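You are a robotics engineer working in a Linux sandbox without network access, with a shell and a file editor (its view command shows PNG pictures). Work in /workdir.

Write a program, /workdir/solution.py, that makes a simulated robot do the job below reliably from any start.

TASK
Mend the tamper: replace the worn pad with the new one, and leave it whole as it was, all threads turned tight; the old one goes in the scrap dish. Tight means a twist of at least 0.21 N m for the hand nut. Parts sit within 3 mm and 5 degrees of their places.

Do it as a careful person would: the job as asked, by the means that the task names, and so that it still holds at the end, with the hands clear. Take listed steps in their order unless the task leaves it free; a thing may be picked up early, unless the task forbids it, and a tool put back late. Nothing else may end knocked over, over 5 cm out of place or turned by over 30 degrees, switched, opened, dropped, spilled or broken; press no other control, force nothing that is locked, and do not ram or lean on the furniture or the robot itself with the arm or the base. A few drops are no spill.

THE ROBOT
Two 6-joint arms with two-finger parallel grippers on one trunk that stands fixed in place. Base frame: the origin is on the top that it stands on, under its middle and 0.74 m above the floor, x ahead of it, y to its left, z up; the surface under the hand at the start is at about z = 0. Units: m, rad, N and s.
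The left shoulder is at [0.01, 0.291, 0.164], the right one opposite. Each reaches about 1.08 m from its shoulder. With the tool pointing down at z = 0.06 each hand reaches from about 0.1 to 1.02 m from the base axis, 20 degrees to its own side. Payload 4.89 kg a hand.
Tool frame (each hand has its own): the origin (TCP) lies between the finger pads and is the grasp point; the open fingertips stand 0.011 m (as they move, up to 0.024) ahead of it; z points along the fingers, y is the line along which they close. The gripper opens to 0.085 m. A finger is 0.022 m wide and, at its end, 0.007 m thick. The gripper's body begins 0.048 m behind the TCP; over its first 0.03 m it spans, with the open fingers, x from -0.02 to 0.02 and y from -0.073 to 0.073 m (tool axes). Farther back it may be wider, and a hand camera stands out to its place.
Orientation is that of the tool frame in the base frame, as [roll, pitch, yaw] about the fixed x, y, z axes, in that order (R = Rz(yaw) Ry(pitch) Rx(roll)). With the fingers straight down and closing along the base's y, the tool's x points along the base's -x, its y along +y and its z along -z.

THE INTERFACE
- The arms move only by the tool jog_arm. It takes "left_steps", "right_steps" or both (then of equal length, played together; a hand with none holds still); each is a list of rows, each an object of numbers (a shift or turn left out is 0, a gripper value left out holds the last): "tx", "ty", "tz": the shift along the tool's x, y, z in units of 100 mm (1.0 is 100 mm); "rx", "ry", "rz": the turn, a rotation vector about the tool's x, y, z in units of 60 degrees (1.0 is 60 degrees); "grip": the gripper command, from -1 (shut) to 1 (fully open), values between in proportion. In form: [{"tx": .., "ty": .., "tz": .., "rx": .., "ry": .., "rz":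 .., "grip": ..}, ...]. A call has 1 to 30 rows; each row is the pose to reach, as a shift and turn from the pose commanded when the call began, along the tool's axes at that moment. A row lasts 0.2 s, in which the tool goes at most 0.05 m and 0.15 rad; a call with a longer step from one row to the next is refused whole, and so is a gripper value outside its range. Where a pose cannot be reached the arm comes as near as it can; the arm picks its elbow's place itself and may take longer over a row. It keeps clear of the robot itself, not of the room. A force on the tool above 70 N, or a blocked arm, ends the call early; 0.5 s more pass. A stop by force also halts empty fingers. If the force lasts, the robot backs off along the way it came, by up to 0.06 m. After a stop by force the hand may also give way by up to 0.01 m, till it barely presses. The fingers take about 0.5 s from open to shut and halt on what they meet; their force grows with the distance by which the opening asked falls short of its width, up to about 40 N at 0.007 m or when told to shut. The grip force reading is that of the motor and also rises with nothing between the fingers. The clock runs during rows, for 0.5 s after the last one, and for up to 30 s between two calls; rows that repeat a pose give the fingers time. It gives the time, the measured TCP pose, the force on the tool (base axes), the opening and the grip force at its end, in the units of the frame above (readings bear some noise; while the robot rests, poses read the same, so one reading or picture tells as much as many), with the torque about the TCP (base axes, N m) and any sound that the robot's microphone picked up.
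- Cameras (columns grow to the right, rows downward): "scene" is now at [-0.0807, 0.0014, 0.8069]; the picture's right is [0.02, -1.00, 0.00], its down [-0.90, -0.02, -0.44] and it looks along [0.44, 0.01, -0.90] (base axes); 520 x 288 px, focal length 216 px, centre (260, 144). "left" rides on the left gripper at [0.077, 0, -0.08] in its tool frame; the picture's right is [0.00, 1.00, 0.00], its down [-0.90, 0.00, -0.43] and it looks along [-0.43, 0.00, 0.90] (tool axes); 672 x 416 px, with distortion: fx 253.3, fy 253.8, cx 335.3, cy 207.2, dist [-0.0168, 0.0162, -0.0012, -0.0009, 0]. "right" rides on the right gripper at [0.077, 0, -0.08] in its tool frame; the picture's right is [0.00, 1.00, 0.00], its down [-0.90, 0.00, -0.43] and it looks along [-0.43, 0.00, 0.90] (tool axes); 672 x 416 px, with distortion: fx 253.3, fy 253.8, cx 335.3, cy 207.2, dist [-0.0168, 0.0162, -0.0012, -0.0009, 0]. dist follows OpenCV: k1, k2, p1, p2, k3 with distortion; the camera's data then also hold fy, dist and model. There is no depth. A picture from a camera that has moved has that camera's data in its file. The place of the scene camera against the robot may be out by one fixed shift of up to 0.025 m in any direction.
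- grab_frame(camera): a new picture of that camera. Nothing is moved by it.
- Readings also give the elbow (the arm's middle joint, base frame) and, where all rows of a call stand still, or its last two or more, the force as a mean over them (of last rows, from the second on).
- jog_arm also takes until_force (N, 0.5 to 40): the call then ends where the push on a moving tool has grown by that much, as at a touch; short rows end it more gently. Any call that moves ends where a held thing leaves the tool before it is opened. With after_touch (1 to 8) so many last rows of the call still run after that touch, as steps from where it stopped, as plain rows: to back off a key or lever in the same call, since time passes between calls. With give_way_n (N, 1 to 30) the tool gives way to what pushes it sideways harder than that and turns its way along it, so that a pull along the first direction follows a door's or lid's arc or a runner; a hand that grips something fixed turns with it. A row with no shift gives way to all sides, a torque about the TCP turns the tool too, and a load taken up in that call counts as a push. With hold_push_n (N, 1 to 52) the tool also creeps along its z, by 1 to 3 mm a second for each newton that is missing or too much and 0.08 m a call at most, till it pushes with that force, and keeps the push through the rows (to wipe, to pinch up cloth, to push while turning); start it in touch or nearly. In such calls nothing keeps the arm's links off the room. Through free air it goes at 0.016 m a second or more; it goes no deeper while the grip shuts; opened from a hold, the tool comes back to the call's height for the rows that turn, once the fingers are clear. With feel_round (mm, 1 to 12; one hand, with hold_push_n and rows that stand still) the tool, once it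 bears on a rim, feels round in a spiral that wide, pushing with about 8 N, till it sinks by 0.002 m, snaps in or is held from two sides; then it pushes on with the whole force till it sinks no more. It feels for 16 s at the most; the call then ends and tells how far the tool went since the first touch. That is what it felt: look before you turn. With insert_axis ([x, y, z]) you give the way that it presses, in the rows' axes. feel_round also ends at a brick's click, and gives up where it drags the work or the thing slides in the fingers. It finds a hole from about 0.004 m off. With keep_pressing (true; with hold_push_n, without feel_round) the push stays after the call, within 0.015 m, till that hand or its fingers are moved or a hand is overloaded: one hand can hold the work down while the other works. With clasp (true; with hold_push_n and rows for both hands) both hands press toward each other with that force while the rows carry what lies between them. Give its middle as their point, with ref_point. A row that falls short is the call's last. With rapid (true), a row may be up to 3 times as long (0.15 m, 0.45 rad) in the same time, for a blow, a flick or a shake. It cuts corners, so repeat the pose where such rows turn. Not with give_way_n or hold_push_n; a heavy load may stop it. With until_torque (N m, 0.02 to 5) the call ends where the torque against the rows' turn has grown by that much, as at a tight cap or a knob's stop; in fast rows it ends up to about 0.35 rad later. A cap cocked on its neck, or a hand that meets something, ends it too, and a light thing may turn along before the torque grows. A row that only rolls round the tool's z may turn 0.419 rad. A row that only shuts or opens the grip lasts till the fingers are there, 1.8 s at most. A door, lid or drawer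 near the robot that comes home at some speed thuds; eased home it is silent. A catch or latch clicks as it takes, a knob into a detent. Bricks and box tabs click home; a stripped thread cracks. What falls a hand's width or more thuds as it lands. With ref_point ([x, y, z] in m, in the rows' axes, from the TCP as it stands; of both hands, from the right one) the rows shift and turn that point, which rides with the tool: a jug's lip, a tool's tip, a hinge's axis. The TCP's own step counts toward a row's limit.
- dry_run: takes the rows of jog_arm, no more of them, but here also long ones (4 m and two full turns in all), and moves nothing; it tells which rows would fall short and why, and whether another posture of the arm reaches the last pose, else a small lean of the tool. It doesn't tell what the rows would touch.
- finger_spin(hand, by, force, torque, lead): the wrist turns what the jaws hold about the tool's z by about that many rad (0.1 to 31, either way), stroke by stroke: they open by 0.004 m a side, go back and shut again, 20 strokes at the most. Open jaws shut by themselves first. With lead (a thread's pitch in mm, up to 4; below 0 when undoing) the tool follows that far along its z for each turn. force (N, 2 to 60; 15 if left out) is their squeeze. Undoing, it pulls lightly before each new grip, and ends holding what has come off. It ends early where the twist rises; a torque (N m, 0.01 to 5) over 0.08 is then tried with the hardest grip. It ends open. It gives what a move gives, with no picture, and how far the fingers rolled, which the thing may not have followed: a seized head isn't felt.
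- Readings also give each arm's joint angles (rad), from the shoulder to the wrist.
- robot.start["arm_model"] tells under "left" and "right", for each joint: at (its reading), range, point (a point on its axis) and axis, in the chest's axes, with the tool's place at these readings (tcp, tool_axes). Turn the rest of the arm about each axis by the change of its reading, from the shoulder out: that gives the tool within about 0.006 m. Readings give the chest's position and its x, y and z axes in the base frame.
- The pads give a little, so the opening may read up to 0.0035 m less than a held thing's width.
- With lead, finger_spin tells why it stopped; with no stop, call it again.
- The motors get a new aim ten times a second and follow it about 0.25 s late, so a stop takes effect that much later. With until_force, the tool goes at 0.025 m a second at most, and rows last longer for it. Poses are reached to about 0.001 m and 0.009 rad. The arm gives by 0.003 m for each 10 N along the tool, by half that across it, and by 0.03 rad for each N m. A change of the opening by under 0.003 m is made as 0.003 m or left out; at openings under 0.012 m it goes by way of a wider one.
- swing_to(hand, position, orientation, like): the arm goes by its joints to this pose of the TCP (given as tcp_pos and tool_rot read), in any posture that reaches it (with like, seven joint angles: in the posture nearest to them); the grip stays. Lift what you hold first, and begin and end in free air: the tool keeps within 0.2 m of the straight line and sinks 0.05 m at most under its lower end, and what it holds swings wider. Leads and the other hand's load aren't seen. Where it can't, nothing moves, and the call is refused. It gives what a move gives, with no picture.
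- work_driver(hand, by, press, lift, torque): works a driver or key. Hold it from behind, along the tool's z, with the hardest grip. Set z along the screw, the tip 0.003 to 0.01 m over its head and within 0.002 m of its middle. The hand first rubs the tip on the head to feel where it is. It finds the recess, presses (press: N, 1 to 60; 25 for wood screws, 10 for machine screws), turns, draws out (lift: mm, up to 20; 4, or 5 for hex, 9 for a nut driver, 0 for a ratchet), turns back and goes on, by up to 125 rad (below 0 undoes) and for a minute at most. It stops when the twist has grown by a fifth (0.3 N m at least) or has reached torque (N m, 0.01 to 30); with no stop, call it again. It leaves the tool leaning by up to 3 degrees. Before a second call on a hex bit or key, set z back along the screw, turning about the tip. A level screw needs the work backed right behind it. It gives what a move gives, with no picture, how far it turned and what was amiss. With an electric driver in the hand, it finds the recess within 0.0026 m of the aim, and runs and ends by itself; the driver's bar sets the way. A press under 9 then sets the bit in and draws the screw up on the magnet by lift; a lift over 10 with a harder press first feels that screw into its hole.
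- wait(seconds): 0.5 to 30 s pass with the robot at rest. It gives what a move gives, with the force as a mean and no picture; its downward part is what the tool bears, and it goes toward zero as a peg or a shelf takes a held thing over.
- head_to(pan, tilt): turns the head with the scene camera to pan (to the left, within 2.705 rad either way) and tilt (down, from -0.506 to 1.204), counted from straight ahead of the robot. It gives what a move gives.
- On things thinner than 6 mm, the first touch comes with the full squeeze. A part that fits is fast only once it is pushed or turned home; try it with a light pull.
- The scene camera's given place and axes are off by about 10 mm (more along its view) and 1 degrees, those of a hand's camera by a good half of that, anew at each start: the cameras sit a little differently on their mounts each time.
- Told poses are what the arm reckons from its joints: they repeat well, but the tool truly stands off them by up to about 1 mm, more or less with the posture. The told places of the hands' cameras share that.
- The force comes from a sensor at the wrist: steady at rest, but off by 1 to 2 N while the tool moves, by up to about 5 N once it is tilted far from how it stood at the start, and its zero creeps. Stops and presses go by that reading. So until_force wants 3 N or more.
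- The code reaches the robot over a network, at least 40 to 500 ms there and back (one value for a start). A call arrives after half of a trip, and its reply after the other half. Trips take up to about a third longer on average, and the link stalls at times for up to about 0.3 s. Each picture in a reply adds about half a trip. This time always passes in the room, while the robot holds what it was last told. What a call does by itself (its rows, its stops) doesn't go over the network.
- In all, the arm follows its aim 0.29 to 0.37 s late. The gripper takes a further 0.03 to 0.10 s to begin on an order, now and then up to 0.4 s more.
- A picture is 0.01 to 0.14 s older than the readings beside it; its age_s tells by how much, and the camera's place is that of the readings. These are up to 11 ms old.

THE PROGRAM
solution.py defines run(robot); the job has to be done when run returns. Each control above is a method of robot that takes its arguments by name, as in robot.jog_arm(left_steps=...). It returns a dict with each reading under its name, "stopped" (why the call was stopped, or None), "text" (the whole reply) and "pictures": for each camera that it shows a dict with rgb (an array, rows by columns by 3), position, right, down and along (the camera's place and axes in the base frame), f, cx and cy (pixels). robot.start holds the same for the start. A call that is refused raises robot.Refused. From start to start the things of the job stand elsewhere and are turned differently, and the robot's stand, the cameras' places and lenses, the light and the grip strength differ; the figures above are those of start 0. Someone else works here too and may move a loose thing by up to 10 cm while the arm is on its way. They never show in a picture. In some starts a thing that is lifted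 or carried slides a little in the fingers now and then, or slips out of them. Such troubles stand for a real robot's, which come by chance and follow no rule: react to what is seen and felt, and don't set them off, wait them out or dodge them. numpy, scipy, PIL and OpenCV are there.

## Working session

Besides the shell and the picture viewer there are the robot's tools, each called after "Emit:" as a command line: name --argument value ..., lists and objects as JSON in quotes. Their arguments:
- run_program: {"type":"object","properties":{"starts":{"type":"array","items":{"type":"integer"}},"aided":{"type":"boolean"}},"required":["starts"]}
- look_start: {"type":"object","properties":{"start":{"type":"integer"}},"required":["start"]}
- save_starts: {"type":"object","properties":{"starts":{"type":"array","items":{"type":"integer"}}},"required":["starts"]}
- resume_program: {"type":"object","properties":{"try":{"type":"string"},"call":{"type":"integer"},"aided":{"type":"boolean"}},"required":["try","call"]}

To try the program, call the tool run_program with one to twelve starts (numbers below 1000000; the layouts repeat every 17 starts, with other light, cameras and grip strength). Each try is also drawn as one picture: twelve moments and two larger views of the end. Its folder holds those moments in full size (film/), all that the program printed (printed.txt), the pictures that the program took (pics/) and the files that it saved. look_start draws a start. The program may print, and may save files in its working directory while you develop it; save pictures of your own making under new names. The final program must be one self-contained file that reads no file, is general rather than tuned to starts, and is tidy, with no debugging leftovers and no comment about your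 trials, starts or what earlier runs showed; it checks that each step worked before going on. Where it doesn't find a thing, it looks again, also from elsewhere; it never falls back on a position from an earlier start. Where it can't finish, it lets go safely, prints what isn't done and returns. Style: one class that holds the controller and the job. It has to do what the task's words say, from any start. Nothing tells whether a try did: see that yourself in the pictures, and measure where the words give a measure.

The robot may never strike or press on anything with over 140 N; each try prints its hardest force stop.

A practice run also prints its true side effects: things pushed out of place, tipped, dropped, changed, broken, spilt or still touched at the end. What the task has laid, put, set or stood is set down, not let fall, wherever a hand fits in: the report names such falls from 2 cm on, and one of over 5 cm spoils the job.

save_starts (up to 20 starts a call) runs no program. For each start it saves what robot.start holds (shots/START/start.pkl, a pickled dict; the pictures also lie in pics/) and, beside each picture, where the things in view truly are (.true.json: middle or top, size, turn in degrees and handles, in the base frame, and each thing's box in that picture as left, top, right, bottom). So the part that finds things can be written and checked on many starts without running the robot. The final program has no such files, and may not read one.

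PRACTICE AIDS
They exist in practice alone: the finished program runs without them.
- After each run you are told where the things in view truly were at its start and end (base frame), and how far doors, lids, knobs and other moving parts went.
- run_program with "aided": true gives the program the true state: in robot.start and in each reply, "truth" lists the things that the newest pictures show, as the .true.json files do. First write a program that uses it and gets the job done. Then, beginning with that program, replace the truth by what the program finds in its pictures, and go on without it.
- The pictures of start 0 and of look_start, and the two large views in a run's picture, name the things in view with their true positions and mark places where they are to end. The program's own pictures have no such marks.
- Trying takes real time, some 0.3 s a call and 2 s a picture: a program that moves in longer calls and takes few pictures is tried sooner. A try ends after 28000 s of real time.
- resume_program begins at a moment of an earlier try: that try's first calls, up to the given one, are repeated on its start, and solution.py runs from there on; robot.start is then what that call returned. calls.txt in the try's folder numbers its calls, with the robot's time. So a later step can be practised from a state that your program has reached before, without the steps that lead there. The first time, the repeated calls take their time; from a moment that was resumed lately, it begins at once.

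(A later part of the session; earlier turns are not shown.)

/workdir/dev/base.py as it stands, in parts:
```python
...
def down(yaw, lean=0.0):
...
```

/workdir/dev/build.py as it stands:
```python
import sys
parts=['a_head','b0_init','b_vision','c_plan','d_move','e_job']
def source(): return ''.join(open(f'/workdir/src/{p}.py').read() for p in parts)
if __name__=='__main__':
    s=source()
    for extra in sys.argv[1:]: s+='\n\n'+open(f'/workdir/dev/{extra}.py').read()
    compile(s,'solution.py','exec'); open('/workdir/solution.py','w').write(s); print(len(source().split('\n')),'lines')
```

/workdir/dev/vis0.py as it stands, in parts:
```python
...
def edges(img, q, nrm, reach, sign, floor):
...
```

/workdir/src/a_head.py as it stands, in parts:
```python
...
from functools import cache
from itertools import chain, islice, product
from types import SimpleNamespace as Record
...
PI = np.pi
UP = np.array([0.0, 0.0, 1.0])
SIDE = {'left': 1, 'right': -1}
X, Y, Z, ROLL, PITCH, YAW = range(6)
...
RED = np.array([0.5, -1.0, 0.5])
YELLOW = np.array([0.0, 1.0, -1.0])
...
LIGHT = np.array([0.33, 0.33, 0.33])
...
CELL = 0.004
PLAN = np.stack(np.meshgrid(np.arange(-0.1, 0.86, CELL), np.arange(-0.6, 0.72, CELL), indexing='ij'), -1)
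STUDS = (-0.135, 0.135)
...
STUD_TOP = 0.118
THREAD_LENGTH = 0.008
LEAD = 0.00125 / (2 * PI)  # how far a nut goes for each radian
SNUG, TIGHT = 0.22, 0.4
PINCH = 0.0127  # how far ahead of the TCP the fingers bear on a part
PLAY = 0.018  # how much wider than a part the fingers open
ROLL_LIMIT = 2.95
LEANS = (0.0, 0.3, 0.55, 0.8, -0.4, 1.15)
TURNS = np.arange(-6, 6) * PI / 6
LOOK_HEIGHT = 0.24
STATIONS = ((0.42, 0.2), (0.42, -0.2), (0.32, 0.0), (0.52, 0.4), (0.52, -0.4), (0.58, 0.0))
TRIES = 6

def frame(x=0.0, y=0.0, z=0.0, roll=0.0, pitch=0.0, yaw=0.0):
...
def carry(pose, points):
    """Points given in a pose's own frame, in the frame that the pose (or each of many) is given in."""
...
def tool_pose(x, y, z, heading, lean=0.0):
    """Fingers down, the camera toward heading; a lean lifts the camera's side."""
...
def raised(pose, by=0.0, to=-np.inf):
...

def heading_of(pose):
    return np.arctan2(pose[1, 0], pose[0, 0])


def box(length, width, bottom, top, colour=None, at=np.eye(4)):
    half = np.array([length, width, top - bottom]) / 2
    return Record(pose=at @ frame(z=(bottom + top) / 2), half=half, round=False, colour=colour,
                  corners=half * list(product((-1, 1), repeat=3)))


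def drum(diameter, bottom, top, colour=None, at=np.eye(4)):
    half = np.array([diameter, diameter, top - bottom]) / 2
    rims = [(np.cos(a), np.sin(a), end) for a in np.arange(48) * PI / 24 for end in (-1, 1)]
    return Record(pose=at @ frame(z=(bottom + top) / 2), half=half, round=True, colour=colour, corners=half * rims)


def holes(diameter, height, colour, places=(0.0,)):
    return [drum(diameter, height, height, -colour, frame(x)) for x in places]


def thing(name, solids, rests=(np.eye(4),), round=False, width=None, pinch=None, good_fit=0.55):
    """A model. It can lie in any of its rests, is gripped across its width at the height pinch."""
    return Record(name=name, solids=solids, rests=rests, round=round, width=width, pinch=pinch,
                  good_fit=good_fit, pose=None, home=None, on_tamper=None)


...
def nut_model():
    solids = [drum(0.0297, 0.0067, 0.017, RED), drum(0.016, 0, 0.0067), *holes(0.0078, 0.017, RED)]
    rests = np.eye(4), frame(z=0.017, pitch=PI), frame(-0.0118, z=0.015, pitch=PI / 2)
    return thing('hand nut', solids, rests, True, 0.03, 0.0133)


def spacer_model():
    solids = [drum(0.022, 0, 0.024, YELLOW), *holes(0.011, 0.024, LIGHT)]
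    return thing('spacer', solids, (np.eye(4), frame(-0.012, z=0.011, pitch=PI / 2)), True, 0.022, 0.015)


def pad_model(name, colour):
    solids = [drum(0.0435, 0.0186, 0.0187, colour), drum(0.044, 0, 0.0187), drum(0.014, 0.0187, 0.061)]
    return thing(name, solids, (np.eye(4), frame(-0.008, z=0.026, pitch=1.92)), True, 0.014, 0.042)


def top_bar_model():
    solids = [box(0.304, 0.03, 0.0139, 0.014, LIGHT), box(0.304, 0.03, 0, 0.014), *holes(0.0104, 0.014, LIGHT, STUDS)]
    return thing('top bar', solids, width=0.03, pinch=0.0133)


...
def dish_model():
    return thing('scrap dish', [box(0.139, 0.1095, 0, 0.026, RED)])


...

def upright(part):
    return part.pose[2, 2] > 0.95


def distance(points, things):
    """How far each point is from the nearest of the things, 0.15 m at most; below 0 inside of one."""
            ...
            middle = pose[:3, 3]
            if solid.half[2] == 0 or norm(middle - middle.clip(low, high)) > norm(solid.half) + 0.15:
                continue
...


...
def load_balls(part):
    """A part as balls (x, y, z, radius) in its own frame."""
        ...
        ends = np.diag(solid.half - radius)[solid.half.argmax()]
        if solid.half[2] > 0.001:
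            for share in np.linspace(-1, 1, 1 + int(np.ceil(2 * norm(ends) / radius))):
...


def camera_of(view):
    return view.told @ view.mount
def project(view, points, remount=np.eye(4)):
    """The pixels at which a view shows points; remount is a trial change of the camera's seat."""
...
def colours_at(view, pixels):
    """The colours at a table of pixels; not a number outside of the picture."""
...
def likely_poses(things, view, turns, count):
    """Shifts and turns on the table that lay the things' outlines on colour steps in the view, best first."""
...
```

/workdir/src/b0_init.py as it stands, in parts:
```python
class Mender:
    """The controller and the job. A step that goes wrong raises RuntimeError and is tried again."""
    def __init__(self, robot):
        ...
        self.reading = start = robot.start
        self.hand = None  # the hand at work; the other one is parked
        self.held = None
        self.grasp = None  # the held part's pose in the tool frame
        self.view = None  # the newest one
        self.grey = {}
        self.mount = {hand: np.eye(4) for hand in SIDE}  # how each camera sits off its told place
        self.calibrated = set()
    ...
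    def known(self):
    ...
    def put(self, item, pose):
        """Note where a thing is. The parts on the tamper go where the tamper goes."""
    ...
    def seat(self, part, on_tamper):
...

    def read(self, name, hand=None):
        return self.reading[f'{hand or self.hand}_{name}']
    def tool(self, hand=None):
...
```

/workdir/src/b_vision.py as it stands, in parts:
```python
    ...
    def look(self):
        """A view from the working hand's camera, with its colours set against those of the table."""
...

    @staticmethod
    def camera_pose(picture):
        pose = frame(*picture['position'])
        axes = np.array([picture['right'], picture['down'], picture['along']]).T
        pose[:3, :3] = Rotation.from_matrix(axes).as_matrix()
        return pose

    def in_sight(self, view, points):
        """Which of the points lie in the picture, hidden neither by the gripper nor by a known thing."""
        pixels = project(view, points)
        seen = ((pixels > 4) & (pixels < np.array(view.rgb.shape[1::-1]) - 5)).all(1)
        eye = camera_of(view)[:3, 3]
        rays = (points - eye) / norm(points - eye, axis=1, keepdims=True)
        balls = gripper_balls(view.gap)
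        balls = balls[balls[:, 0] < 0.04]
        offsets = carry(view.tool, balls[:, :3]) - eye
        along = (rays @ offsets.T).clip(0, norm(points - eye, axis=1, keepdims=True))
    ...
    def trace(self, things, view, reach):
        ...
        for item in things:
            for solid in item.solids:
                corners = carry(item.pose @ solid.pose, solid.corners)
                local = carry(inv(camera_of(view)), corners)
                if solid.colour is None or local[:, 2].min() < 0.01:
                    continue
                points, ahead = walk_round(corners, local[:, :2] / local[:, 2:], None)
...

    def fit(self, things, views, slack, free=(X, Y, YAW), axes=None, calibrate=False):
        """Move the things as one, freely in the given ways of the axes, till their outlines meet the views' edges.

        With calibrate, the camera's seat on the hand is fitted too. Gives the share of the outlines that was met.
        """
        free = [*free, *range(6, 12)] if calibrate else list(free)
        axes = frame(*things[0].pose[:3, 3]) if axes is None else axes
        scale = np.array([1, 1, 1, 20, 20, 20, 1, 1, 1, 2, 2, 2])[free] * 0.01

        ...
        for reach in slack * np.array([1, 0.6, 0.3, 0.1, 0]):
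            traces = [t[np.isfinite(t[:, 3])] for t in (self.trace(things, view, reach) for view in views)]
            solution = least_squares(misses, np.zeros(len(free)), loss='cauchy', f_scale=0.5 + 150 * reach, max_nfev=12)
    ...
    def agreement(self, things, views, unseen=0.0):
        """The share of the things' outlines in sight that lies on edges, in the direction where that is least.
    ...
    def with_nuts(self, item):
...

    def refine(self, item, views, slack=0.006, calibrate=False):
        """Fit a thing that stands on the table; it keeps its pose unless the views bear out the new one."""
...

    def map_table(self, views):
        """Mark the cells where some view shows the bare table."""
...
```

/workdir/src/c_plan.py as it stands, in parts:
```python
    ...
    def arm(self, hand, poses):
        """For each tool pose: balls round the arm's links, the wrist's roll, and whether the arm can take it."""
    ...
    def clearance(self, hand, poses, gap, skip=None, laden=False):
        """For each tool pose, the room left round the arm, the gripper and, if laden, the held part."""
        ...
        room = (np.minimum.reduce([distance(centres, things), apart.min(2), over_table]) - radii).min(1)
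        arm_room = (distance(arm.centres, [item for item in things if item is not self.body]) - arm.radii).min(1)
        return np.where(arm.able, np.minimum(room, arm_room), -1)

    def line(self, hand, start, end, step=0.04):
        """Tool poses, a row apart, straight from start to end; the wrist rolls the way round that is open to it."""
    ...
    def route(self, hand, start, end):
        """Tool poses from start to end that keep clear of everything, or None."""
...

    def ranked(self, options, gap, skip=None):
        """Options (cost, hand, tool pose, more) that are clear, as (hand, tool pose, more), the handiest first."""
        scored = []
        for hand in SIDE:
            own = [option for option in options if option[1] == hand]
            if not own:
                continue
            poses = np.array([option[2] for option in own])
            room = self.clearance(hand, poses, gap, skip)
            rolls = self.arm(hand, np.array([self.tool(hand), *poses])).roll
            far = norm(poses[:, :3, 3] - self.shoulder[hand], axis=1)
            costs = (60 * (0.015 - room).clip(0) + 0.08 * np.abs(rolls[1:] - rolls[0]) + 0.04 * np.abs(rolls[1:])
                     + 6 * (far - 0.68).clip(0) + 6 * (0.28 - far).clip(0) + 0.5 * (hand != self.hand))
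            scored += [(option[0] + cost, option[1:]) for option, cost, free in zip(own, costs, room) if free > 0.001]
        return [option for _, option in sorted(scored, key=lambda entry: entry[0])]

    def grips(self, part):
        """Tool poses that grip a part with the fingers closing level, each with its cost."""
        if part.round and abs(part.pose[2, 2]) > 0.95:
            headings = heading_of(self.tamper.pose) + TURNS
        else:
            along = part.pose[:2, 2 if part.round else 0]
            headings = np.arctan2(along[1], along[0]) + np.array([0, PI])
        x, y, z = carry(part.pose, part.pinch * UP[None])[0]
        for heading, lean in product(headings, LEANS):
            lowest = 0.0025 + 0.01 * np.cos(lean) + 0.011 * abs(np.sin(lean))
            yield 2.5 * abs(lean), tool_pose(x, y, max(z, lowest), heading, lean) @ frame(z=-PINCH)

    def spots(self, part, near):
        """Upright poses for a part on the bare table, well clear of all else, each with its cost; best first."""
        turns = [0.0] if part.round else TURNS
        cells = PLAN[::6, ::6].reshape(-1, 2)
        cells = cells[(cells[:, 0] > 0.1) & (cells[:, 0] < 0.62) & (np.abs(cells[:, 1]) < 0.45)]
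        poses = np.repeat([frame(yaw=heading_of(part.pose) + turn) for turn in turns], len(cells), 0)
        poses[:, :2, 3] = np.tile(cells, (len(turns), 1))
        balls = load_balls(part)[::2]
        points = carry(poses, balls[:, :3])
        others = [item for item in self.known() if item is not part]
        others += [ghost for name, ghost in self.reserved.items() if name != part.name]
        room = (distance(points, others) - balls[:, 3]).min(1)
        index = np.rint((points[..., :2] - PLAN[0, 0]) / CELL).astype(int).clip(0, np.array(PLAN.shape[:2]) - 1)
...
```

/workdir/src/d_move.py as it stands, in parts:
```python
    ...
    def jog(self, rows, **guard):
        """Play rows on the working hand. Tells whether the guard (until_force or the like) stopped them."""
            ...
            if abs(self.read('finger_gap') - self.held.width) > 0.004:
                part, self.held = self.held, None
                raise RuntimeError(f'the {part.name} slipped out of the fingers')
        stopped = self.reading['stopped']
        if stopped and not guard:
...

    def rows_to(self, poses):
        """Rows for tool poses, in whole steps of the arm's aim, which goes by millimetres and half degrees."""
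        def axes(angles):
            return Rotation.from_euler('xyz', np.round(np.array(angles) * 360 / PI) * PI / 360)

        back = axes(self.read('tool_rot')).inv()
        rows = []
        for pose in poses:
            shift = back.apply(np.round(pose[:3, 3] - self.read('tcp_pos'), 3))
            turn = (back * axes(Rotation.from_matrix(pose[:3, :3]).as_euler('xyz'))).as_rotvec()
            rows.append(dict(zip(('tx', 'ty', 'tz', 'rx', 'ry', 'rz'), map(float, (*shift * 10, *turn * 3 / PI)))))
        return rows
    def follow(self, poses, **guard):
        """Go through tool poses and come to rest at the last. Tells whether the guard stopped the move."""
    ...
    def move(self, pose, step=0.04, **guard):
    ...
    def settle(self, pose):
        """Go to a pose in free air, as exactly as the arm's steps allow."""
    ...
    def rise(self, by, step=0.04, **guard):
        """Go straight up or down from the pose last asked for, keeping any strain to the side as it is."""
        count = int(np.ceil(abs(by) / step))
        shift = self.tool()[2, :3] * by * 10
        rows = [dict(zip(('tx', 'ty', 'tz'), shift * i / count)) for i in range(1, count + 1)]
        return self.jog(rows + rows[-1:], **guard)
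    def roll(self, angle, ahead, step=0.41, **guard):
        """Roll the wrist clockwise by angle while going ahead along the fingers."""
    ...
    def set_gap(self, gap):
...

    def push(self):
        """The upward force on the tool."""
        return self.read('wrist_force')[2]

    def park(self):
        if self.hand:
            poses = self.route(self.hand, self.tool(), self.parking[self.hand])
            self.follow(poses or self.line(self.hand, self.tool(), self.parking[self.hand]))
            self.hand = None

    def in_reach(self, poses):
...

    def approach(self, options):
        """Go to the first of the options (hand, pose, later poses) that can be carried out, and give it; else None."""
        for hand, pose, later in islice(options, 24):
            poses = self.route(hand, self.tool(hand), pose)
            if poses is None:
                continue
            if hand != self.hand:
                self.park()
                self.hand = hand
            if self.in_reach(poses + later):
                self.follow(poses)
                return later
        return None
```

```bash
cd /workdir; cp -r src src_v1; python3 - <<'EOF'
import re
def edit(path, pairs):
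    s=open(path).read()
    for a,b in pairs:
        assert s.count(a)==1,(path,s.count(a),a)
        s=s.replace(a,b)
    open(path,'w').write(s)

edit('src/a_head.py',[
("from itertools import chain, islice, product","from itertools import chain, islice, pairwise, product"),
("PLAY = 0.018  # how much wider than a part the fingers open\n",
 "PLAY = 0.018  # how much wider than a part the fingers open\nSLIDE = 0.0055  # how far a part may have slid down in the fingers; less than any ledge it can catch on\n"),
("TRIES = 6","PERCHES = (0.006, 0.02, 0.04, 0.06, 0.08, 0.1)  # heights at which a fallen part is looked for\nTRIES = 8"),
("""def heading_of(pose):
    return np.arctan2(pose[1, 0], pose[0, 0])
""","""def heading_of(pose):
    return np.arctan2(-pose[0, 1], pose[1, 1])
"""),
("""def box(length, width, bottom, top, colour=None, at=np.eye(4)):
    half = np.array([length, width, top - bottom]) / 2
    return Record(pose=at @ frame(z=(bottom + top) / 2), half=half, round=False, colour=colour,
                  corners=half * list(product((-1, 1), repeat=3)))


def drum(diameter, bottom, top, colour=None, at=np.eye(4)):
    half = np.array([diameter, diameter, top - bottom]) / 2
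    rims = [(np.cos(a), np.sin(a), end) for a in np.arange(48) * PI / 24 for end in (-1, 1)]
    return Record(pose=at @ frame(z=(bottom + top) / 2), half=half, round=True, colour=colour, corners=half * rims)


def holes(diameter, height, colour, places=(0.0,)):
    return [drum(diameter, height, height, -colour, frame(x)) for x in places]


def thing(name, solids, rests=(np.eye(4),), round=False, width=None, pinch=None, good_fit=0.55):
    \"\"\"A model. It can lie in any of its rests, is gripped across its width at the height pinch.\"\"\"
    return Record(name=name, solids=solids, rests=rests, round=round, width=width, pinch=pinch,
                  good_fit=good_fit, pose=None, home=None, on_tamper=None)
""","""def box(length, width, bottom, top, colour=None, at=np.eye(4), filled=True):
    \"\"\"A box. With a colour, its outline is looked for; if it is not filled, it is only an outline.\"\"\"
    half = np.array([length, width, top - bottom]) / 2
    return Record(pose=at @ frame(z=(bottom + top) / 2), half=half, round=False, colour=colour, filled=filled,
                  corners=half * list(product((-1, 1), repeat=3)))


def drum(diameter, bottom, top, colour=None, at=np.eye(4), filled=True):
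    solid = box(diameter, diameter, bottom, top, colour, at, filled)
    solid.round = True
    solid.corners = solid.half * [(np.cos(a), np.sin(a), end) for a in np.arange(48) * PI / 24 for end in (-1, 1)]
    return solid


def holes(diameter, height, colour, places=(0.0,)):
    return [drum(diameter, height, height, -colour, frame(x), filled=False) for x in places]


def thing(name, solids, tilts=(0.0,), round=False, width=None, pinch=None, good_fit=0.55):
    \"\"\"A model. It may lie at about any of its tilts; a part is gripped across its width at the height pinch.\"\"\"
    return Record(name=name, solids=solids, tilts=tilts, round=round, width=width, pinch=pinch,
                  good_fit=good_fit, pose=None, home=None, on_tamper=None)
"""),
("""    rests = np.eye(4), frame(z=0.017, pitch=PI), frame(-0.0118, z=0.015, pitch=PI / 2)
    return thing('hand nut', solids, rests, True, 0.03, 0.0133)""","""    return thing('hand nut', solids, (0.0, 0.77, PI / 2, PI), True, 0.03, 0.0133)"""),
("(np.eye(4), frame(-0.012, z=0.011, pitch=PI / 2)), True","(0.0, 0.6, PI / 2), True"),
("""[drum(0.0435, 0.0186, 0.0187, colour), drum(0.044, 0, 0.0187), drum(0.014, 0.0187, 0.061)]
    return thing(name, solids, (np.eye(4), frame(-0.008, z=0.026, pitch=1.92)), True""",
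"""[drum(0.0435, 0.0186, 0.0187, colour, filled=False), drum(0.044, 0, 0.0187), drum(0.014, 0.0187, 0.061)]
    return thing(name, solids, (0.0, 0.4), True"""),
("""[box(0.304, 0.03, 0.0139, 0.014, LIGHT), box(0.304, 0.03, 0, 0.014), *holes(0.0104, 0.014, LIGHT, STUDS)]""",
"""[box(0.304, 0.03, 0.0139, 0.014, LIGHT, filled=False), box(0.304, 0.03, 0, 0.014),
              *holes(0.0104, 0.014, LIGHT, STUDS)]"""),
("""    return thing('scrap dish', [box(0.139, 0.1095, 0, 0.026, RED)])""",
"""    solids = [box(0.139, 0.1095, 0, 0.026, RED, filled=False), box(0.139, 0.1095, 0, DISH_FLOOR)]
    for side in (-1, 1):
        solids += [box(0.004, 0.1095, 0, 0.026, at=frame(x=side * 0.0675)),
                   box(0.139, 0.004, 0, 0.026, at=frame(y=side * 0.0528))]
    return thing('scrap dish', solids)"""),
("THREAD_LENGTH = 0.008\n","DISH_FLOOR = 0.004\nTHREAD_LENGTH = 0.008\n"),
("""def upright(part):
    return part.pose[2, 2] > 0.95
""","""def upright(item):
    return item.pose[2, 2] > 0.95


def on_end(item):
    \"\"\"Whether a thing is round and has its axis plumb, so that its heading does not matter.\"\"\"
    return item.round and abs(item.pose[2, 2]) > 0.95


def resting(item, tilt=0.0, height=0.0):
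    \"\"\"The pose in which a thing, tilted so far, rests at this height above the origin.\"\"\"
    poses = [frame(pitch=tilt) @ solid.pose for solid in item.solids]
    lowest = min(carry(pose, solid.corners)[:, 2].min() for pose, solid in zip(poses, item.solids))
    return frame(-poses[0][0, 3], z=height - lowest, pitch=tilt)
"""),
("if solid.half[2] == 0 or norm(middle","if not solid.filled or norm(middle"),
("""        for solid in item.solids:
            half = solid.half - 0.0004
            if half.min() < 0:
                continue
""","""        for solid in item.solids:
            if not solid.filled:
                continue
            half = solid.half - 0.0004
"""),
("if solid.half[2] > 0.001:","if solid.filled:"),
("""def camera_of(view):""","""def plausible(item, others):
    \"\"\"Whether a thing can lie as it does: outside of the others, and borne by one of them or by the table.\"\"\"
    middle = carry(item.pose, item.solids[0].pose[None, :3, 3])
    balls = load_balls(item)
    centres = carry(item.pose, balls[:, :3])
    nearest = (np.minimum(distance(centres, others), centres[:, 2]) - balls[:, 3]).min()
    return middle[0, 2] > 0.004 and distance(middle, others)[0] > 0.004 and nearest < 0.012


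def camera_of(view):"""),
])

s=open('src/b_vision.py').read()
i=s.index("    def refine("); j=s.index("    def map_table(")
s=s[:i]+'''    def refine(self, item, views, slack=0.006, calibrate=False, perched=False):
        """Fit a thing; it keeps its pose unless the views bear out the new one. If perched, its height is open."""
        before = item.pose
        free = [X, Y, Z] if perched else [X, Y]
        if not on_end(item):
            free += [PITCH, YAW] if perched else [YAW]
        quality = self.fit(self.with_nuts(item), views, slack, free, calibrate)
        if quality < item.good_fit and not calibrate:
            self.put(item, before)
        return quality

    def guesses(self, item, views, heights):
        """Put a thing, by turns, in the poses at these heights that the views make likely."""
        middle = -PI / 2 if item.pose is None else heading_of(item.pose)
        for height, tilt, view in product(heights, item.tilts, views):
            rest = resting(item, tilt, height)
            self.put(item, rest)
            turns = [0.0] if on_end(item) else TURNS if item.round else middle + np.arange(-30, 30) * PI / 60
            for place in list(likely_poses(self.with_nuts(item), view, turns, 5)):
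                self.put(item, place @ rest)
                yield height

    def recognise(self, item, views):
        """Search views for a thing: on the table, then (a part, in two views) on other things. Tells if it is there."""
        last, mount = item.pose, views[0].mount.copy()
        others = [other for other in self.known() if other is not item and (item.width or other.on_tamper is None)]
        for heights in ([0.0], PERCHES if item.width and len(views) > 1 else []):
            best, found = item.good_fit + 0.2, None
            for height in self.guesses(item, views, heights):
                if plausible(item, others):
                    quality = self.refine(item, views, 0.012, not views[0].calibrated, height > 0) + 0.1 * upright(item)
                    views[0].mount[:] = mount
                    if quality > best and plausible(item, others):
                        best, found = quality, item.pose
            self.put(item, last if found is None else found)
            if found is not None:
                return True
        return False

    def look_from(self, poses):
        """The view from the handiest of these tool poses, each with its cost; none if the arms get to none."""
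        options = [(cost, hand, pose) for cost, pose in poses for hand in self.hands()]
        if self.approach((hand, [pose]) for hand, pose in self.ranked(options, self.read('finger_gap'))):
            yield self.look()

    def lookouts(self, item):
        """Go to either side of where a thing was last, and give the view from each."""
        for x, y, _ in [] if item.pose is None else carry(item.pose, np.array([[0, 0.08, 0], [0, -0.08, 0]])):
            yield from self.look_from((lean, tool_pose(x, y, 0.26, turn, lean)) for turn in TURNS for lean in (0, 0.45))

    def overviews(self, item):
        """Go from one high station to the next, the nearest to the thing first, and give the view from each."""
        near = STATIONS[0] if item.pose is None else item.pose[:2, 3]
        for x, y in sorted(STATIONS, key=lambda station: norm(np.subtract(station, near))):
            yield from self.look_from([(0, tool_pose(x, y, 0.38, PI, 0.45))])

    def find(self, item, views=()):
        """Find a thing anew: in one of the views at hand, else in fresh ones from near by and from high up.

        A part that is nowhere else may have dropped into its place on the tamper; the fingers will tell.
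        """
        fresh = pairwise(chain(self.lookouts(item), self.overviews(item)))
        if any(self.recognise(item, group) for group in chain(zip(views), fresh)):
            return
        if item.home is None:
            raise RuntimeError(f'the {item.name} is nowhere to be seen')
        self.seat(item, self.dropped_in(item))

'''+s[j:]
open('src/b_vision.py','w').write(s)
edit('src/b_vision.py',[
('''    def fit(self, things, views, slack, free=(X, Y, YAW), axes=None, calibrate=False):
        """Move the things as one, freely in the given ways of the axes, till their outlines meet the views' edges.
''','''    def fit(self, things, views, slack, free, calibrate):
        """Move the things as one, in the ways that are free, till their outlines meet the views' edges.
'''),
("""        free = [*free, *range(6, 12)] if calibrate else list(free)
        axes = frame(*things[0].pose[:3, 3]) if axes is None else axes
""","""        free = [*free, *range(6, 12)] if calibrate else free
"""),
("""            traces = [t[np.isfinite""","""            axes = frame(*(things[0].pose @ things[0].solids[0].pose)[:3, 3], yaw=heading_of(things[0].pose))
            traces = [t[np.isfinite"""),
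])
edit('src/b0_init.py',[
("""    def read(self, name""","""    def dropped_in(self, part):
        \"\"\"Where on the tamper a part comes to rest that is let go above its place.\"\"\"
        return raised(part.home, THREAD_LENGTH if part.name == 'hand nut' else 0)

    def lose(self):
        \"\"\"Note that the held part has fallen: into its place if it was right above that, else on the table.\"\"\"
        part, self.held = self.held, None
        part.pose = frame(*part.pose[:2, 3], yaw=heading_of(part.pose))
        if part.home is not None and norm((self.tamper.pose @ part.home - part.pose)[:2, 3]) < 0.005:
            self.seat(part, self.dropped_in(part))
        return RuntimeError(f'the {part.name} slipped out of the fingers')

    def hands(self):
        \"\"\"The hands that may take over.\"\"\"
        return [self.hand] if self.held else list(SIDE)

    def read(self, name"""),
])

s=open('src/c_plan.py').read()
i=s.index("    def ranked(")
s=s[:i]+'''    def ranked(self, options, gap, skip=None):
        """Those options (cost, hand, tool pose) that are clear, as (hand, tool pose), the handiest first."""
        scored = []
        for hand in SIDE:
            own = [(cost, pose) for cost, name, pose in options if name == hand and cost < np.inf]
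            if not own:
                continue
            costs, poses = map(np.array, zip(*own))
            room = self.clearance(hand, poses, gap, skip)
            rolls = self.arm(hand, np.array([self.tool(hand), *poses])).roll
            far = norm(poses[:, :3, 3] - self.shoulder[hand], axis=1)
            costs = (costs + 60 * (0.015 - room).clip(0) + 0.08 * np.abs(rolls[1:] - rolls[0]) + 0.04 * np.abs(rolls[1:])
                     + 6 * (far - 0.68).clip(0) + 6 * (0.28 - far).clip(0) + 0.5 * (hand != self.hand))
            scored += [(cost, hand, pose) for cost, pose, free in zip(costs, poses, room) if free > 0.001]
        return [(hand, pose) for _, hand, pose in sorted(scored, key=lambda entry: entry[0])]

    def grips(self, part):
        """Tool poses that grip a part with the fingers closing level, each with its cost."""
        if on_end(part):
            headings = heading_of(self.tamper.pose) + TURNS
        else:
            headings = heading_of(part.pose) + np.array([0, PI])
        x, y, z = carry(part.pose, part.pinch * UP[None])[0]
        if part.pose[2, 2] < -0.95:
            z = part.pose[2, 3] - 0.004
        for heading, lean, higher in product(headings, LEANS, (0, 0.004) if askew(part) else (0,)):
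            lowest = 0.0025 + 0.01 * np.cos(lean) + 0.011 * abs(np.sin(lean))
            yield (2.5 * abs(lean) + 200 * higher,
                   tool_pose(x, y, max(z, lowest) + higher, heading, lean) @ frame(z=-PINCH))

    def spots(self, part, near):
        """Upright poses for a part on the bare table, well clear of all else, each with its cost; best first."""
        turns = [0.0] if part.round else TURNS
        cells = PLAN[::6, ::6].reshape(-1, 2)
        cells = cells[(cells[:, 0] > 0.1) & (cells[:, 0] < 0.62) & (np.abs(cells[:, 1]) < 0.45)]
        poses = np.repeat([frame(yaw=heading_of(part.pose) + turn) for turn in turns], len(cells), 0)
        poses[:, :2, 3] = np.tile(cells, (len(turns), 1))
        balls = load_balls(part)[::2]
        points = carry(poses, balls[:, :3])
        others = [item for item in self.known() if item is not part]
        others += [ghost for name, ghost in self.reserved.items() if name != part.name]
        room = (distance(points, others) - balls[:, 3]).min(1)
        index = np.rint((points[..., :2] - PLAN[0, 0]) / CELL).astype(int).clip(0, np.array(PLAN.shape[:2]) - 1)
        usable = (room > 0.018) & self.bare[index[..., 0], index[..., 1]].all(1)
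        cramped = (0.3 - cdist(poses[:, :2, 3], [shoulder[:2] for shoulder in self.shoulder.values()])).clip(0).sum(1)
        cramped += (0.18 - norm(poses[:, :2, 3], axis=1)).clip(0)
        costs = (3 * norm(poses[:, :2, 3] - near[:2, 3], axis=1) + 15 * (0.055 - room).clip(0) + 15 * cramped
                 + 0.15 * np.abs(np.repeat(turns, len(cells))))
        return [(costs[i], poses[i]) for i in costs.argsort() if usable[i]]

    def places(self, part, target):
        """Poses in which a part may end on the tamper, in the dish or (with no target) on the table, with costs.

        A part that is upside down gets on its side first.
        """
        if target is self.tamper:
            places = [(0, target.pose @ part.home)]
        elif target is self.dish:
            places = [(0, target.pose @ frame(z=DISH_FLOOR))]
        else:
            places = self.spots(part, part.pose if part.home is None else self.tamper.pose @ part.home)
            places = places[:12] + places[12:400:12]
        rest = resting(part, PI / 2 if part.pose[2, 2] < -0.7 else 0)
        return [(cost, pose @ frame(yaw=turn) @ rest) for cost, pose in places for turn in (TURNS if part.round else [0])]

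    def stroke(self, hand, pose, sense):
        """How far the wrist can roll round the nut at this tool pose, clockwise or (sense -1) the other way."""
        nut = min(self.nuts, key=lambda nut: norm(nut.pose[:3, 3] - pose[:3, 3]))
        poses = [pose @ frame(yaw=sense * 0.19 * step) for step in range(31)]
        clear = self.clearance(hand, poses, nut.width + PLAY, nut) > 0.002
        return 0.19 * (np.append(clear, False).argmin() - 1)

    def for_turning(self, options, sense):
        """Those options that are plumb and leave room to turn a nut; the shorter the stroke, the higher the cost."""
        options = [(self.stroke(hand, pose, sense), hand, pose) for _, hand, pose in options if pose[2, 2] < -0.999]
        return [(-0.8 * stroke, hand, pose) for stroke, hand, pose in options if stroke > 1.8]
'''
s=s.replace(" if name == hand and cost < np.inf]"," if name == hand]")
open('src/c_plan.py','w').write(s)
edit('src/a_head.py',[("def resting(item,",'''def askew(part):
    """Whether a part lies any other way than in its place on the tamper or upright on the table."""
    return part.on_tamper is None and (part.pose[2, 3] > 0.001 or part.pose[2, 2] < 0.9999)


def resting(item,''')])
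edit('src/c_plan.py',[
("""        arm_room = (distance(arm.centres, [item for item in things if item is not self.body]) - arm.radii).min(1)
""","""        things = [item for item in things if item is not self.body]
        arm_room = (np.minimum(distance(arm.centres, things), arm.centres[..., 2]) - arm.radii).min(1)
""")])

edit('src/d_move.py',[
("""                part, self.held = self.held, None
                raise RuntimeError(f'the {part.name} slipped out of the fingers')
""","""                raise self.lose()
"""),
('''    def rows_to(self, poses):
        """Rows for tool poses, in whole steps of the arm's aim, which goes by millimetres and half degrees."""
        def axes(angles):
            return Rotation.from_euler('xyz', np.round(np.array(angles) * 360 / PI) * PI / 360)

        back = axes(self.read('tool_rot')).inv()
        rows = []
        for pose in poses:
            shift = back.apply(np.round(pose[:3, 3] - self.read('tcp_pos'), 3))
            turn = (back * axes(Rotation.from_matrix(pose[:3, :3]).as_euler('xyz'))).as_rotvec()
''','''    @staticmethod
    def aimed(pose):
        """A pose's orientation in whole steps of the arm's aim, which goes by half degrees."""
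        angles = Rotation.from_matrix(pose[:3, :3]).as_euler('xyz', degrees=True)
        return Rotation.from_euler('xyz', np.round(2 * angles) / 2, degrees=True)

    def rows_to(self, poses):
        """Rows for tool poses, in whole steps of the arm's aim; a long turn goes on past half a circle."""
        back = self.aimed(self.tool()).inv()
        rows, turn = [], np.zeros(3)
        for pose in poses:
            shift = back.apply(np.round(pose[:3, 3] - self.read('tcp_pos'), 3))
            short = (back * self.aimed(pose)).as_rotvec()
            long = short * (1 - 2 * PI / max(norm(short), 1e-9))
            turn = long if norm(long - turn) < norm(short - turn) else short
'''),
("""        count = int(np.ceil(abs(by) / step))
        shift = self.tool()[2, :3] * by * 10
""","""        count = int(abs(by) / step) + 1
        shift = self.aimed(self.tool()).inv().apply(UP * round(by, 3) * 10)
"""),
('''    def push(self):
        """The upward force on the tool."""
        return self.read('wrist_force')[2]

    def park(self):
        if self.hand:
            poses = self.route(self.hand, self.tool(), self.parking[self.hand])
            self.follow(poses or self.line(self.hand, self.tool(), self.parking[self.hand]))
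            self.hand = None
''','''    def height(self):
        return self.read('tcp_pos')[2]

    def park(self):
        here, there = self.tool(), self.parking[self.hand]
        if not np.allclose(here, there, atol=0.02):
            self.follow(self.route(self.hand, here, there) or self.line(self.hand, here, there))

    def switch_to(self, hand):
        if hand != self.hand:
            self.park()
            self.hand = hand
'''),
('''    def approach(self, options):
        """Go to the first of the options (hand, pose, later poses) that can be carried out, and give it; else None."""
        for hand, pose, later in islice(options, 24):
            poses = self.route(hand, self.tool(hand), pose)
            if poses is None:
                continue
            if hand != self.hand:
                self.park()
                self.hand = hand
            if self.in_reach(poses + later):
                self.follow(poses)
                return later
        return None
''','''    def approach(self, plans):
        """Take the first plan (hand, tool poses) that can be carried out, go to its first pose and give its poses."""
        for hand, poses in islice(plans, 24):
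            way = self.route(hand, self.tool(hand), poses[0])
            if way is not None:
                self.switch_to(hand)
                if self.in_reach(way + poses[1:]):
                    self.follow(way)
                    return poses
        return None
'''),
])
edit('src/b0_init.py',[("        self.hand = None  # the hand at work; the other one is parked","        self.hand = 'right'  # the hand at work; the other one is parked")])
EOF
cat > src/e_job.py <<'EOF'

    # Handling parts

    @staticmethod
    def lifted(part, pose):
        """The tool pose that holds a part clear above where it is gripped or set down with this pose."""
        if (pose @ frame(z=PINCH))[2, 3] < part.pinch + 0.01:
            return raised(pose, 0.06)
        return raised(pose, to=STUD_TOP + 0.018 + part.pinch + PINCH)

    def close_in(self, base, hover):
        """Measure a thing from here and again from the tool pose hover, which goes with the thing.

        Gives how far the thing is from where it was thought to be; or None, if it had to be found anew.
        """
        before = base.pose
        views = [self.look()]
        if self.refine(base, views) >= base.good_fit:
            self.move(base.pose @ inv(before) @ hover)
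            views.append(self.look())
            self.refine(base, views, 0.002)
            if self.agreement(self.with_nuts(base), views[1:], unseen=1) >= base.good_fit:
                return base.pose @ inv(before)
        self.find(base, [] if base.width else views[-1:])
        return None

    def grip_options(self, part, target):
        """Grips (hand, tool pose) that let a part be put on the target; after those, any that let it be laid down."""
        gap = part.width + PLAY
        options = [(cost, hand, pose) for cost, pose in self.grips(part) for hand in SIDE]
        if self.threaded(part):
            yield from self.ranked(self.for_turning(options, -1), gap, part)
            return
        grips = self.ranked(options, gap, part)
        for aim in [None] if target is None or askew(part) else [target, None]:
            places = np.array([pose for _, pose in self.places(part, aim)]).reshape(-1, 4, 4)
            for hand, pose in grips:
                if len(places) and self.clearance(hand, places @ inv(part.pose) @ pose, gap, part).max() > 0.001:
                    yield hand, pose

    def reach_for(self, part, target):
        """Go above a part, measure where it is, and lower the open fingers round it."""
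        for _ in range(3):
            base = part if part.on_tamper is None else self.tamper
            plan = self.approach((hand, [raised(pose, to=LOOK_HEIGHT), pose])
                                 for hand, pose in self.grip_options(part, target))
            if plan is None:
                self.find(base)
                continue
            grip = inv(part.pose) @ plan[1]
            self.set_gap(part.width + PLAY)
            if self.close_in(base, self.lifted(part, plan[1])) is not None:
                break
        else:
            raise RuntimeError(f'no way to grip the {part.name}')
        pose = part.pose @ grip
        self.settle(self.lifted(part, pose))
        if self.rise(pose[2, 3] - self.height(), 0.01, until_force=8):
            part.on_tamper = None
            raise RuntimeError(f'the fingers met something on their way to the {part.name}')
        self.grasp = inv(grip)
        self.grasp[[X, Z], 3] += (inv(self.tool()) @ pose)[[X, Z], 3]

    def clasp(self, part):
        self.set_gap(0)
        if abs(self.read('finger_gap') - part.width) > 0.003:
            part.on_tamper = None
            raise RuntimeError(f'the fingers did not close on the {part.name}')

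    def lift(self, part):
        """Take the gripped part straight up and off whatever it is on. One that sticks is left on the tamper."""
        self.held, part.on_tamper = part, None
        if self.rise(self.lifted(part, self.tool())[2, 3] - self.height(), 0.01, until_force=15):
            self.lose()
            raise RuntimeError(f'the {part.name} sticks')

    def let_go(self, part):
        """Open the fingers and draw them up, clear of the part."""
        self.held = None
        self.set_gap(part.width + PLAY)
        self.rise(self.lifted(part, self.tool())[2, 3] - self.height())

    def lower(self, height):
        """Go straight down, gently, till the held part touches. Tells whether it did so above this tool height."""
        while self.height() > height + 0.002:
            way = max(height - self.height(), -0.055)
            if self.rise(way, 0.002, until_force=5):
                return True
            if way > -0.055:
                break
        return False

    def outlooks(self, part, pose, target):
        """Ways in from above to a tool pose that sets the part down, such that the camera sees the target."""
        high, near = raised(pose, to=LOOK_HEIGHT), self.lifted(part, pose)
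        if target is None:
            return [[near, pose]]
        if part.round:
            return [[high, near, pose]]
        return [[high @ frame(0.03, aside), raised(near, 0.03) @ frame(0.0, aside), near, pose] for aside in (0.1, -0.1)]

    def carry_to(self, target):
        """Carry the held part to its place on the target, if any. Gives the tool poses above that place and in it."""
        part = self.held
        for _ in range(3):
            options = [(cost, self.hand, pose @ inv(self.grasp)) for cost, pose in self.places(part, target)]
            if target is self.tamper and part.name == 'hand nut':
                options = self.for_turning(options, 1)
            plan = self.approach((hand, way) for hand, pose in self.ranked(options, part.width + PLAY)
                                 for way in self.outlooks(part, pose, target))
            if plan is None:
                break
            change = np.eye(4) if target is None else self.close_in(target, plan[1])
            if change is not None:
                return change @ plan[-2:]
        raise RuntimeError(f'no way to set the {part.name} down')

    def lay_down(self, target=None):
        """Set the held part down in the dish or on the table."""
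        part = self.held
        _, pose = self.carry_to(target)
        self.move(raised(pose, 0.02))
        self.lower(pose[2, 3] - 0.014)
        if self.height() > pose[2, 3] + 0.009:
            self.bare[norm(PLAN - part.pose[:2, 3], axis=2) < 0.03] = False
            raise RuntimeError(f'the {part.name} met something on its way down')
        part.pose = pose @ self.grasp
        self.let_go(part)

    def press_home(self, height):
        """Lower the held part till it bears with the tool at this height, feeling for the way where it catches."""
        for _ in range(5):
            if not self.lower(height - 0.005):
                break
            caught = self.height()
            if caught < height + SLIDE:
                return
            self.jog([{}] * 3, hold_push_n=10, feel_round=4, insert_axis=list(map(float, -self.tool()[2, :3])))
            if self.height() > caught - 0.0015:
                break
        raise RuntimeError(f'the {self.held.name} does not go home')

    def put_on(self):
        """Put the held part in its place on the tamper; a nut is screwed on and tightened."""
        part = self.held
        above, pose = self.carry_to(self.tamper)
        self.settle(above)
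        if part.name == 'hand nut':
            self.screw_on(part, pose)
        else:
            self.press_home(pose[2, 3])
        self.seat(part, part.home)
        self.let_go(part)

    # Threads

    @staticmethod
    def threaded(part):
        return part.name == 'hand nut' and part.on_tamper is not None

    def wrist(self):
        return self.arm(self.hand, self.tool()[None]).roll[0]

    def holds_fast(self):
        """Whether the gripped nut stays down under a light pull."""
        before = self.height()
        self.rise(0.003)
        return self.height() < before + 0.001

    def regrip(self, nut, wrist):
        """Open the fingers, bring the wrist back to this roll and the tool to the nut's height, and grip again."""
        self.held = None
        self.set_gap(nut.width + 0.01)
        self.roll(wrist - self.wrist(), round(self.height() - nut.pose[2, 3] - nut.pinch - PINCH, 3))
        self.clasp(nut)

    def turn(self, angle, step=0.41, **guard):
        """Turn the gripped nut clockwise, following its thread. Tells whether the guard stopped it."""
        return self.roll(angle, angle * LEAD, step, **guard)

    def unscrew(self, nut):
        """Undo the gripped nut, stroke by stroke, till it is off its thread."""
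        first, stroke = self.wrist(), max(self.stroke(self.hand, self.tool(), -1), 1.5)
        for _ in range(int(2 * THREAD_LENGTH / LEAD / stroke)):
            self.turn(-stroke)
            if not self.holds_fast():
                return
            self.seat(nut, raised(nut.home, min((nut.on_tamper - nut.home)[2, 3] + stroke * LEAD, THREAD_LENGTH)))
            self.regrip(nut, first)
        raise RuntimeError('the hand nut does not come off')

    def screw_on(self, nut, pose):
        """Start the held nut on its thread, run it down to where the tool has this pose, and tighten it."""
        first, stroke = self.wrist(), max(self.stroke(self.hand, pose, 1), 1.5)
        for _ in range(3):
            self.press_home(pose[2, 3] + THREAD_LENGTH + 0.001)
            self.turn(stroke)
            if self.holds_fast():
                break
            self.roll(-stroke, 0)
        else:
            raise RuntimeError('the hand nut does not catch its thread')
        left, snug = THREAD_LENGTH, False
        for _ in range(int(1.6 * THREAD_LENGTH / LEAD / stroke) + 3):
            left -= (self.wrist() - first) * LEAD
            self.seat(nut, raised(nut.home, max(left, 0.0005)))
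            self.regrip(nut, first)
            if snug and left < 0.002:
                return self.tighten(nut, first)
            snug = self.turn(stroke, 0.41 if left > (stroke + PI) * LEAD else 0.15, until_torque=SNUG)
        raise RuntimeError('the hand nut does not run down its thread')

    def tighten(self, nut, first):
        """Turn the snug nut slowly till the twist has stopped it twice; four times, if it has hardly turned."""
        stops = turned = 0
        for _ in range(10):
            stops += self.turn(1.1, 0.04, until_torque=TIGHT)
            turned += self.wrist() - first
            if stops >= (2 if turned > 0.35 else 4):
                return
            self.regrip(nut, first)
        raise RuntimeError('the hand nut does not get tight')

    # The job

    def calibrate(self, overview):
        """Find how the working hand's camera really sits, from views of the tamper in many poses."""
        views = [overview]
        for along, height in ((0.0, 0.3), (0.06, 0.19), (-0.06, 0.19)):
            x, y, _ = carry(self.tamper.pose, np.array([[along, 0, 0]]))[0]
            poses = [tool_pose(x, y, height, heading_of(self.tamper.pose) + turn) for turn in TURNS[::3]]
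            while poses:
                pose = poses.pop(np.abs(self.arm(self.hand, np.array(poses)).roll - self.wrist()).argmin())
                if self.approach([(self.hand, [pose])]):
                    views.append(self.look())
                    if 3 <= len(views) <= 6:
                        self.refine(self.tamper, views, 0.075 / len(views), calibrate=True)
        if len(views) < 6 or self.refine(self.tamper, views, calibrate=True) < 0.55:
            raise RuntimeError(f'the {self.hand} camera could not be calibrated')
        self.calibrated.add(self.hand)
        for view in views:
            view.calibrated = True
        return views

    def survey(self):
        """Park the arms, calibrate both cameras and find the things of the job."""
        self.calibrated.clear()
        overviews, views = [], []
        self.switch_to('left')
        self.switch_to('right')
        for hand, station in zip(SIDE, STATIONS):
            self.mount[hand] = np.eye(4)
            if not self.approach([(hand, [tool_pose(*station, 0.38, PI, 0.45)])]):
                raise RuntimeError(f'the {hand} hand cannot get over the table')
            overviews.append(self.look())
            if not self.calibrated:
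                self.find(self.tamper, overviews)
                self.switch_to(hand)
            views += self.calibrate(overviews[-1])
            if self.leaflet.pose is None:
                self.find(self.leaflet, views)
        self.refine(self.leaflet, views, 0.01)
        for item in (self.dish, self.new_pad):
            self.find(item, overviews)
        self.map_table(overviews)
        for bar in (self.top_bar, self.guide_bar):
            for _, pose in self.spots(bar, bar.pose)[:1]:
                self.reserved[bar.name] = Record(solids=bar.solids, pose=pose)

    def worn_pad(self):
        """Tell the worn pad, which is brown, from the others."""
        for view in chain(self.lookouts(self.tamper), self.overviews(self.tamper)):
            browns = []
            for pad in self.pads:
                points = carry(pad.pose, drum(0.03, 0, 0).corners + 0.0187 * UP)
                colours = colours_at(view, project(view, points)[None])[0][self.in_sight(view, points)]
                browns.append(np.median(colours @ (1, 0, -1) / colours.sum(1)) if len(colours) > 20 else 0)
            if sum(brown > 0.2 for brown in browns) == 1:
                worn = self.pads[np.argmax(browns)]
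                worn.name, worn.solids[0].colour = 'worn pad', YELLOW
                return worn
        raise RuntimeError('the worn pad cannot be told from the others')

    def check_dish(self, pad):
        """Make sure that the dish is still round the pad that was just set down."""
        view = self.look()
        if self.refine(self.dish, [view]) < self.dish.good_fit:
            self.find(self.dish, [view])
        if (np.abs(inv(self.dish.pose) @ pad.pose)[:2, 3] > self.dish.solids[0].half[:2] - 0.02).any():
            raise RuntimeError('the worn pad is not in the dish')

    def bring(self, part, target):
        """Bring a part onto the tamper, into the dish or (with no target) onto the table."""
        self.reach_for(part, target)
        crooked = askew(part)
        self.clasp(part)
        if self.threaded(part):
            self.unscrew(part)
        self.lift(part)
        if target is not self.tamper:
            self.lay_down(target)
        elif crooked:
            raise RuntimeError(f'the {part.name} has to be stood on the table first')
        else:
            self.put_on()
        if target is self.dish:
            self.check_dish(part)

    def recover(self):
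        """Get clear of the work, and lay down what the hand still holds."""
        if self.held:
            self.lift(self.held)
            self.lay_down()
        elif self.height() < 0.16:
            self.set_gap(max(self.read('finger_gap'), 0.04))
            self.rise(0.17 - self.height(), 0.01, until_force=30)

    def persist(self, step, *arguments):
        """Carry a step out, through any setbacks."""
        for _ in range(TRIES):
            try:
                if self.setback:
                    self.recover()
                self.setback = None
                return step(*arguments)
            except (RuntimeError, self.robot.Refused) as setback:
                self.setback = setback
        raise RuntimeError(self.setback)

    def withdraw(self):
        """Set down what is still held, right where it is if need be, and take the hand out of the way."""
        try:
            self.persist(self.park)
        except RuntimeError:
            if self.held:
                self.lower(0.02)
                self.let_go(self.held)
                self.park()

    def mend(self):
        stack = [*self.nuts, self.top_bar, *self.spacers, self.guide_bar]
        todo = ['take the tamper apart', 'put the worn pad in the scrap dish', 'fit the new pad', 'build the tamper up']
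        try:
            self.persist(self.survey)
            for part in stack:
                self.persist(self.bring, part, None)
            todo.pop(0)
            worn = self.persist(self.worn_pad)
            self.persist(self.bring, worn, self.dish)
            todo.pop(0)
            self.new_pad.home = worn.home
            self.persist(self.bring, self.new_pad, self.tamper)
            todo.pop(0)
            for part in reversed(stack):
                self.persist(self.bring, part, self.tamper)
            print('The tamper is mended.')
        except RuntimeError as reason:
            print(f'Stopped: {reason}. Not done: {", ".join(todo)}.')
        try:
            self.withdraw()
        except (RuntimeError, self.robot.Refused) as reason:
            print(f'The hand could not be drawn back: {reason}.')


def run(robot):
    Mender(robot).mend()
EOF
python3 - <<'EOF'
s=open('/workdir/src/b0_init.py').read()
s=s.replace("        self.view = None  # the newest one\n","        self.view = None  # the newest one\n        self.setback = None  # what went wrong last, till the hand has got clear of it\n")
open('/workdir/src/b0_init.py','w').write(s)
EOF
python3 --version; python3 dev/build.py; python3 -m pyflakes solution.py 2>&1 | head; cp solution.py /tmp/plain.py
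```

```text
Python 3.13.15
1226 lines
python3.13: No module named pyflakes
```

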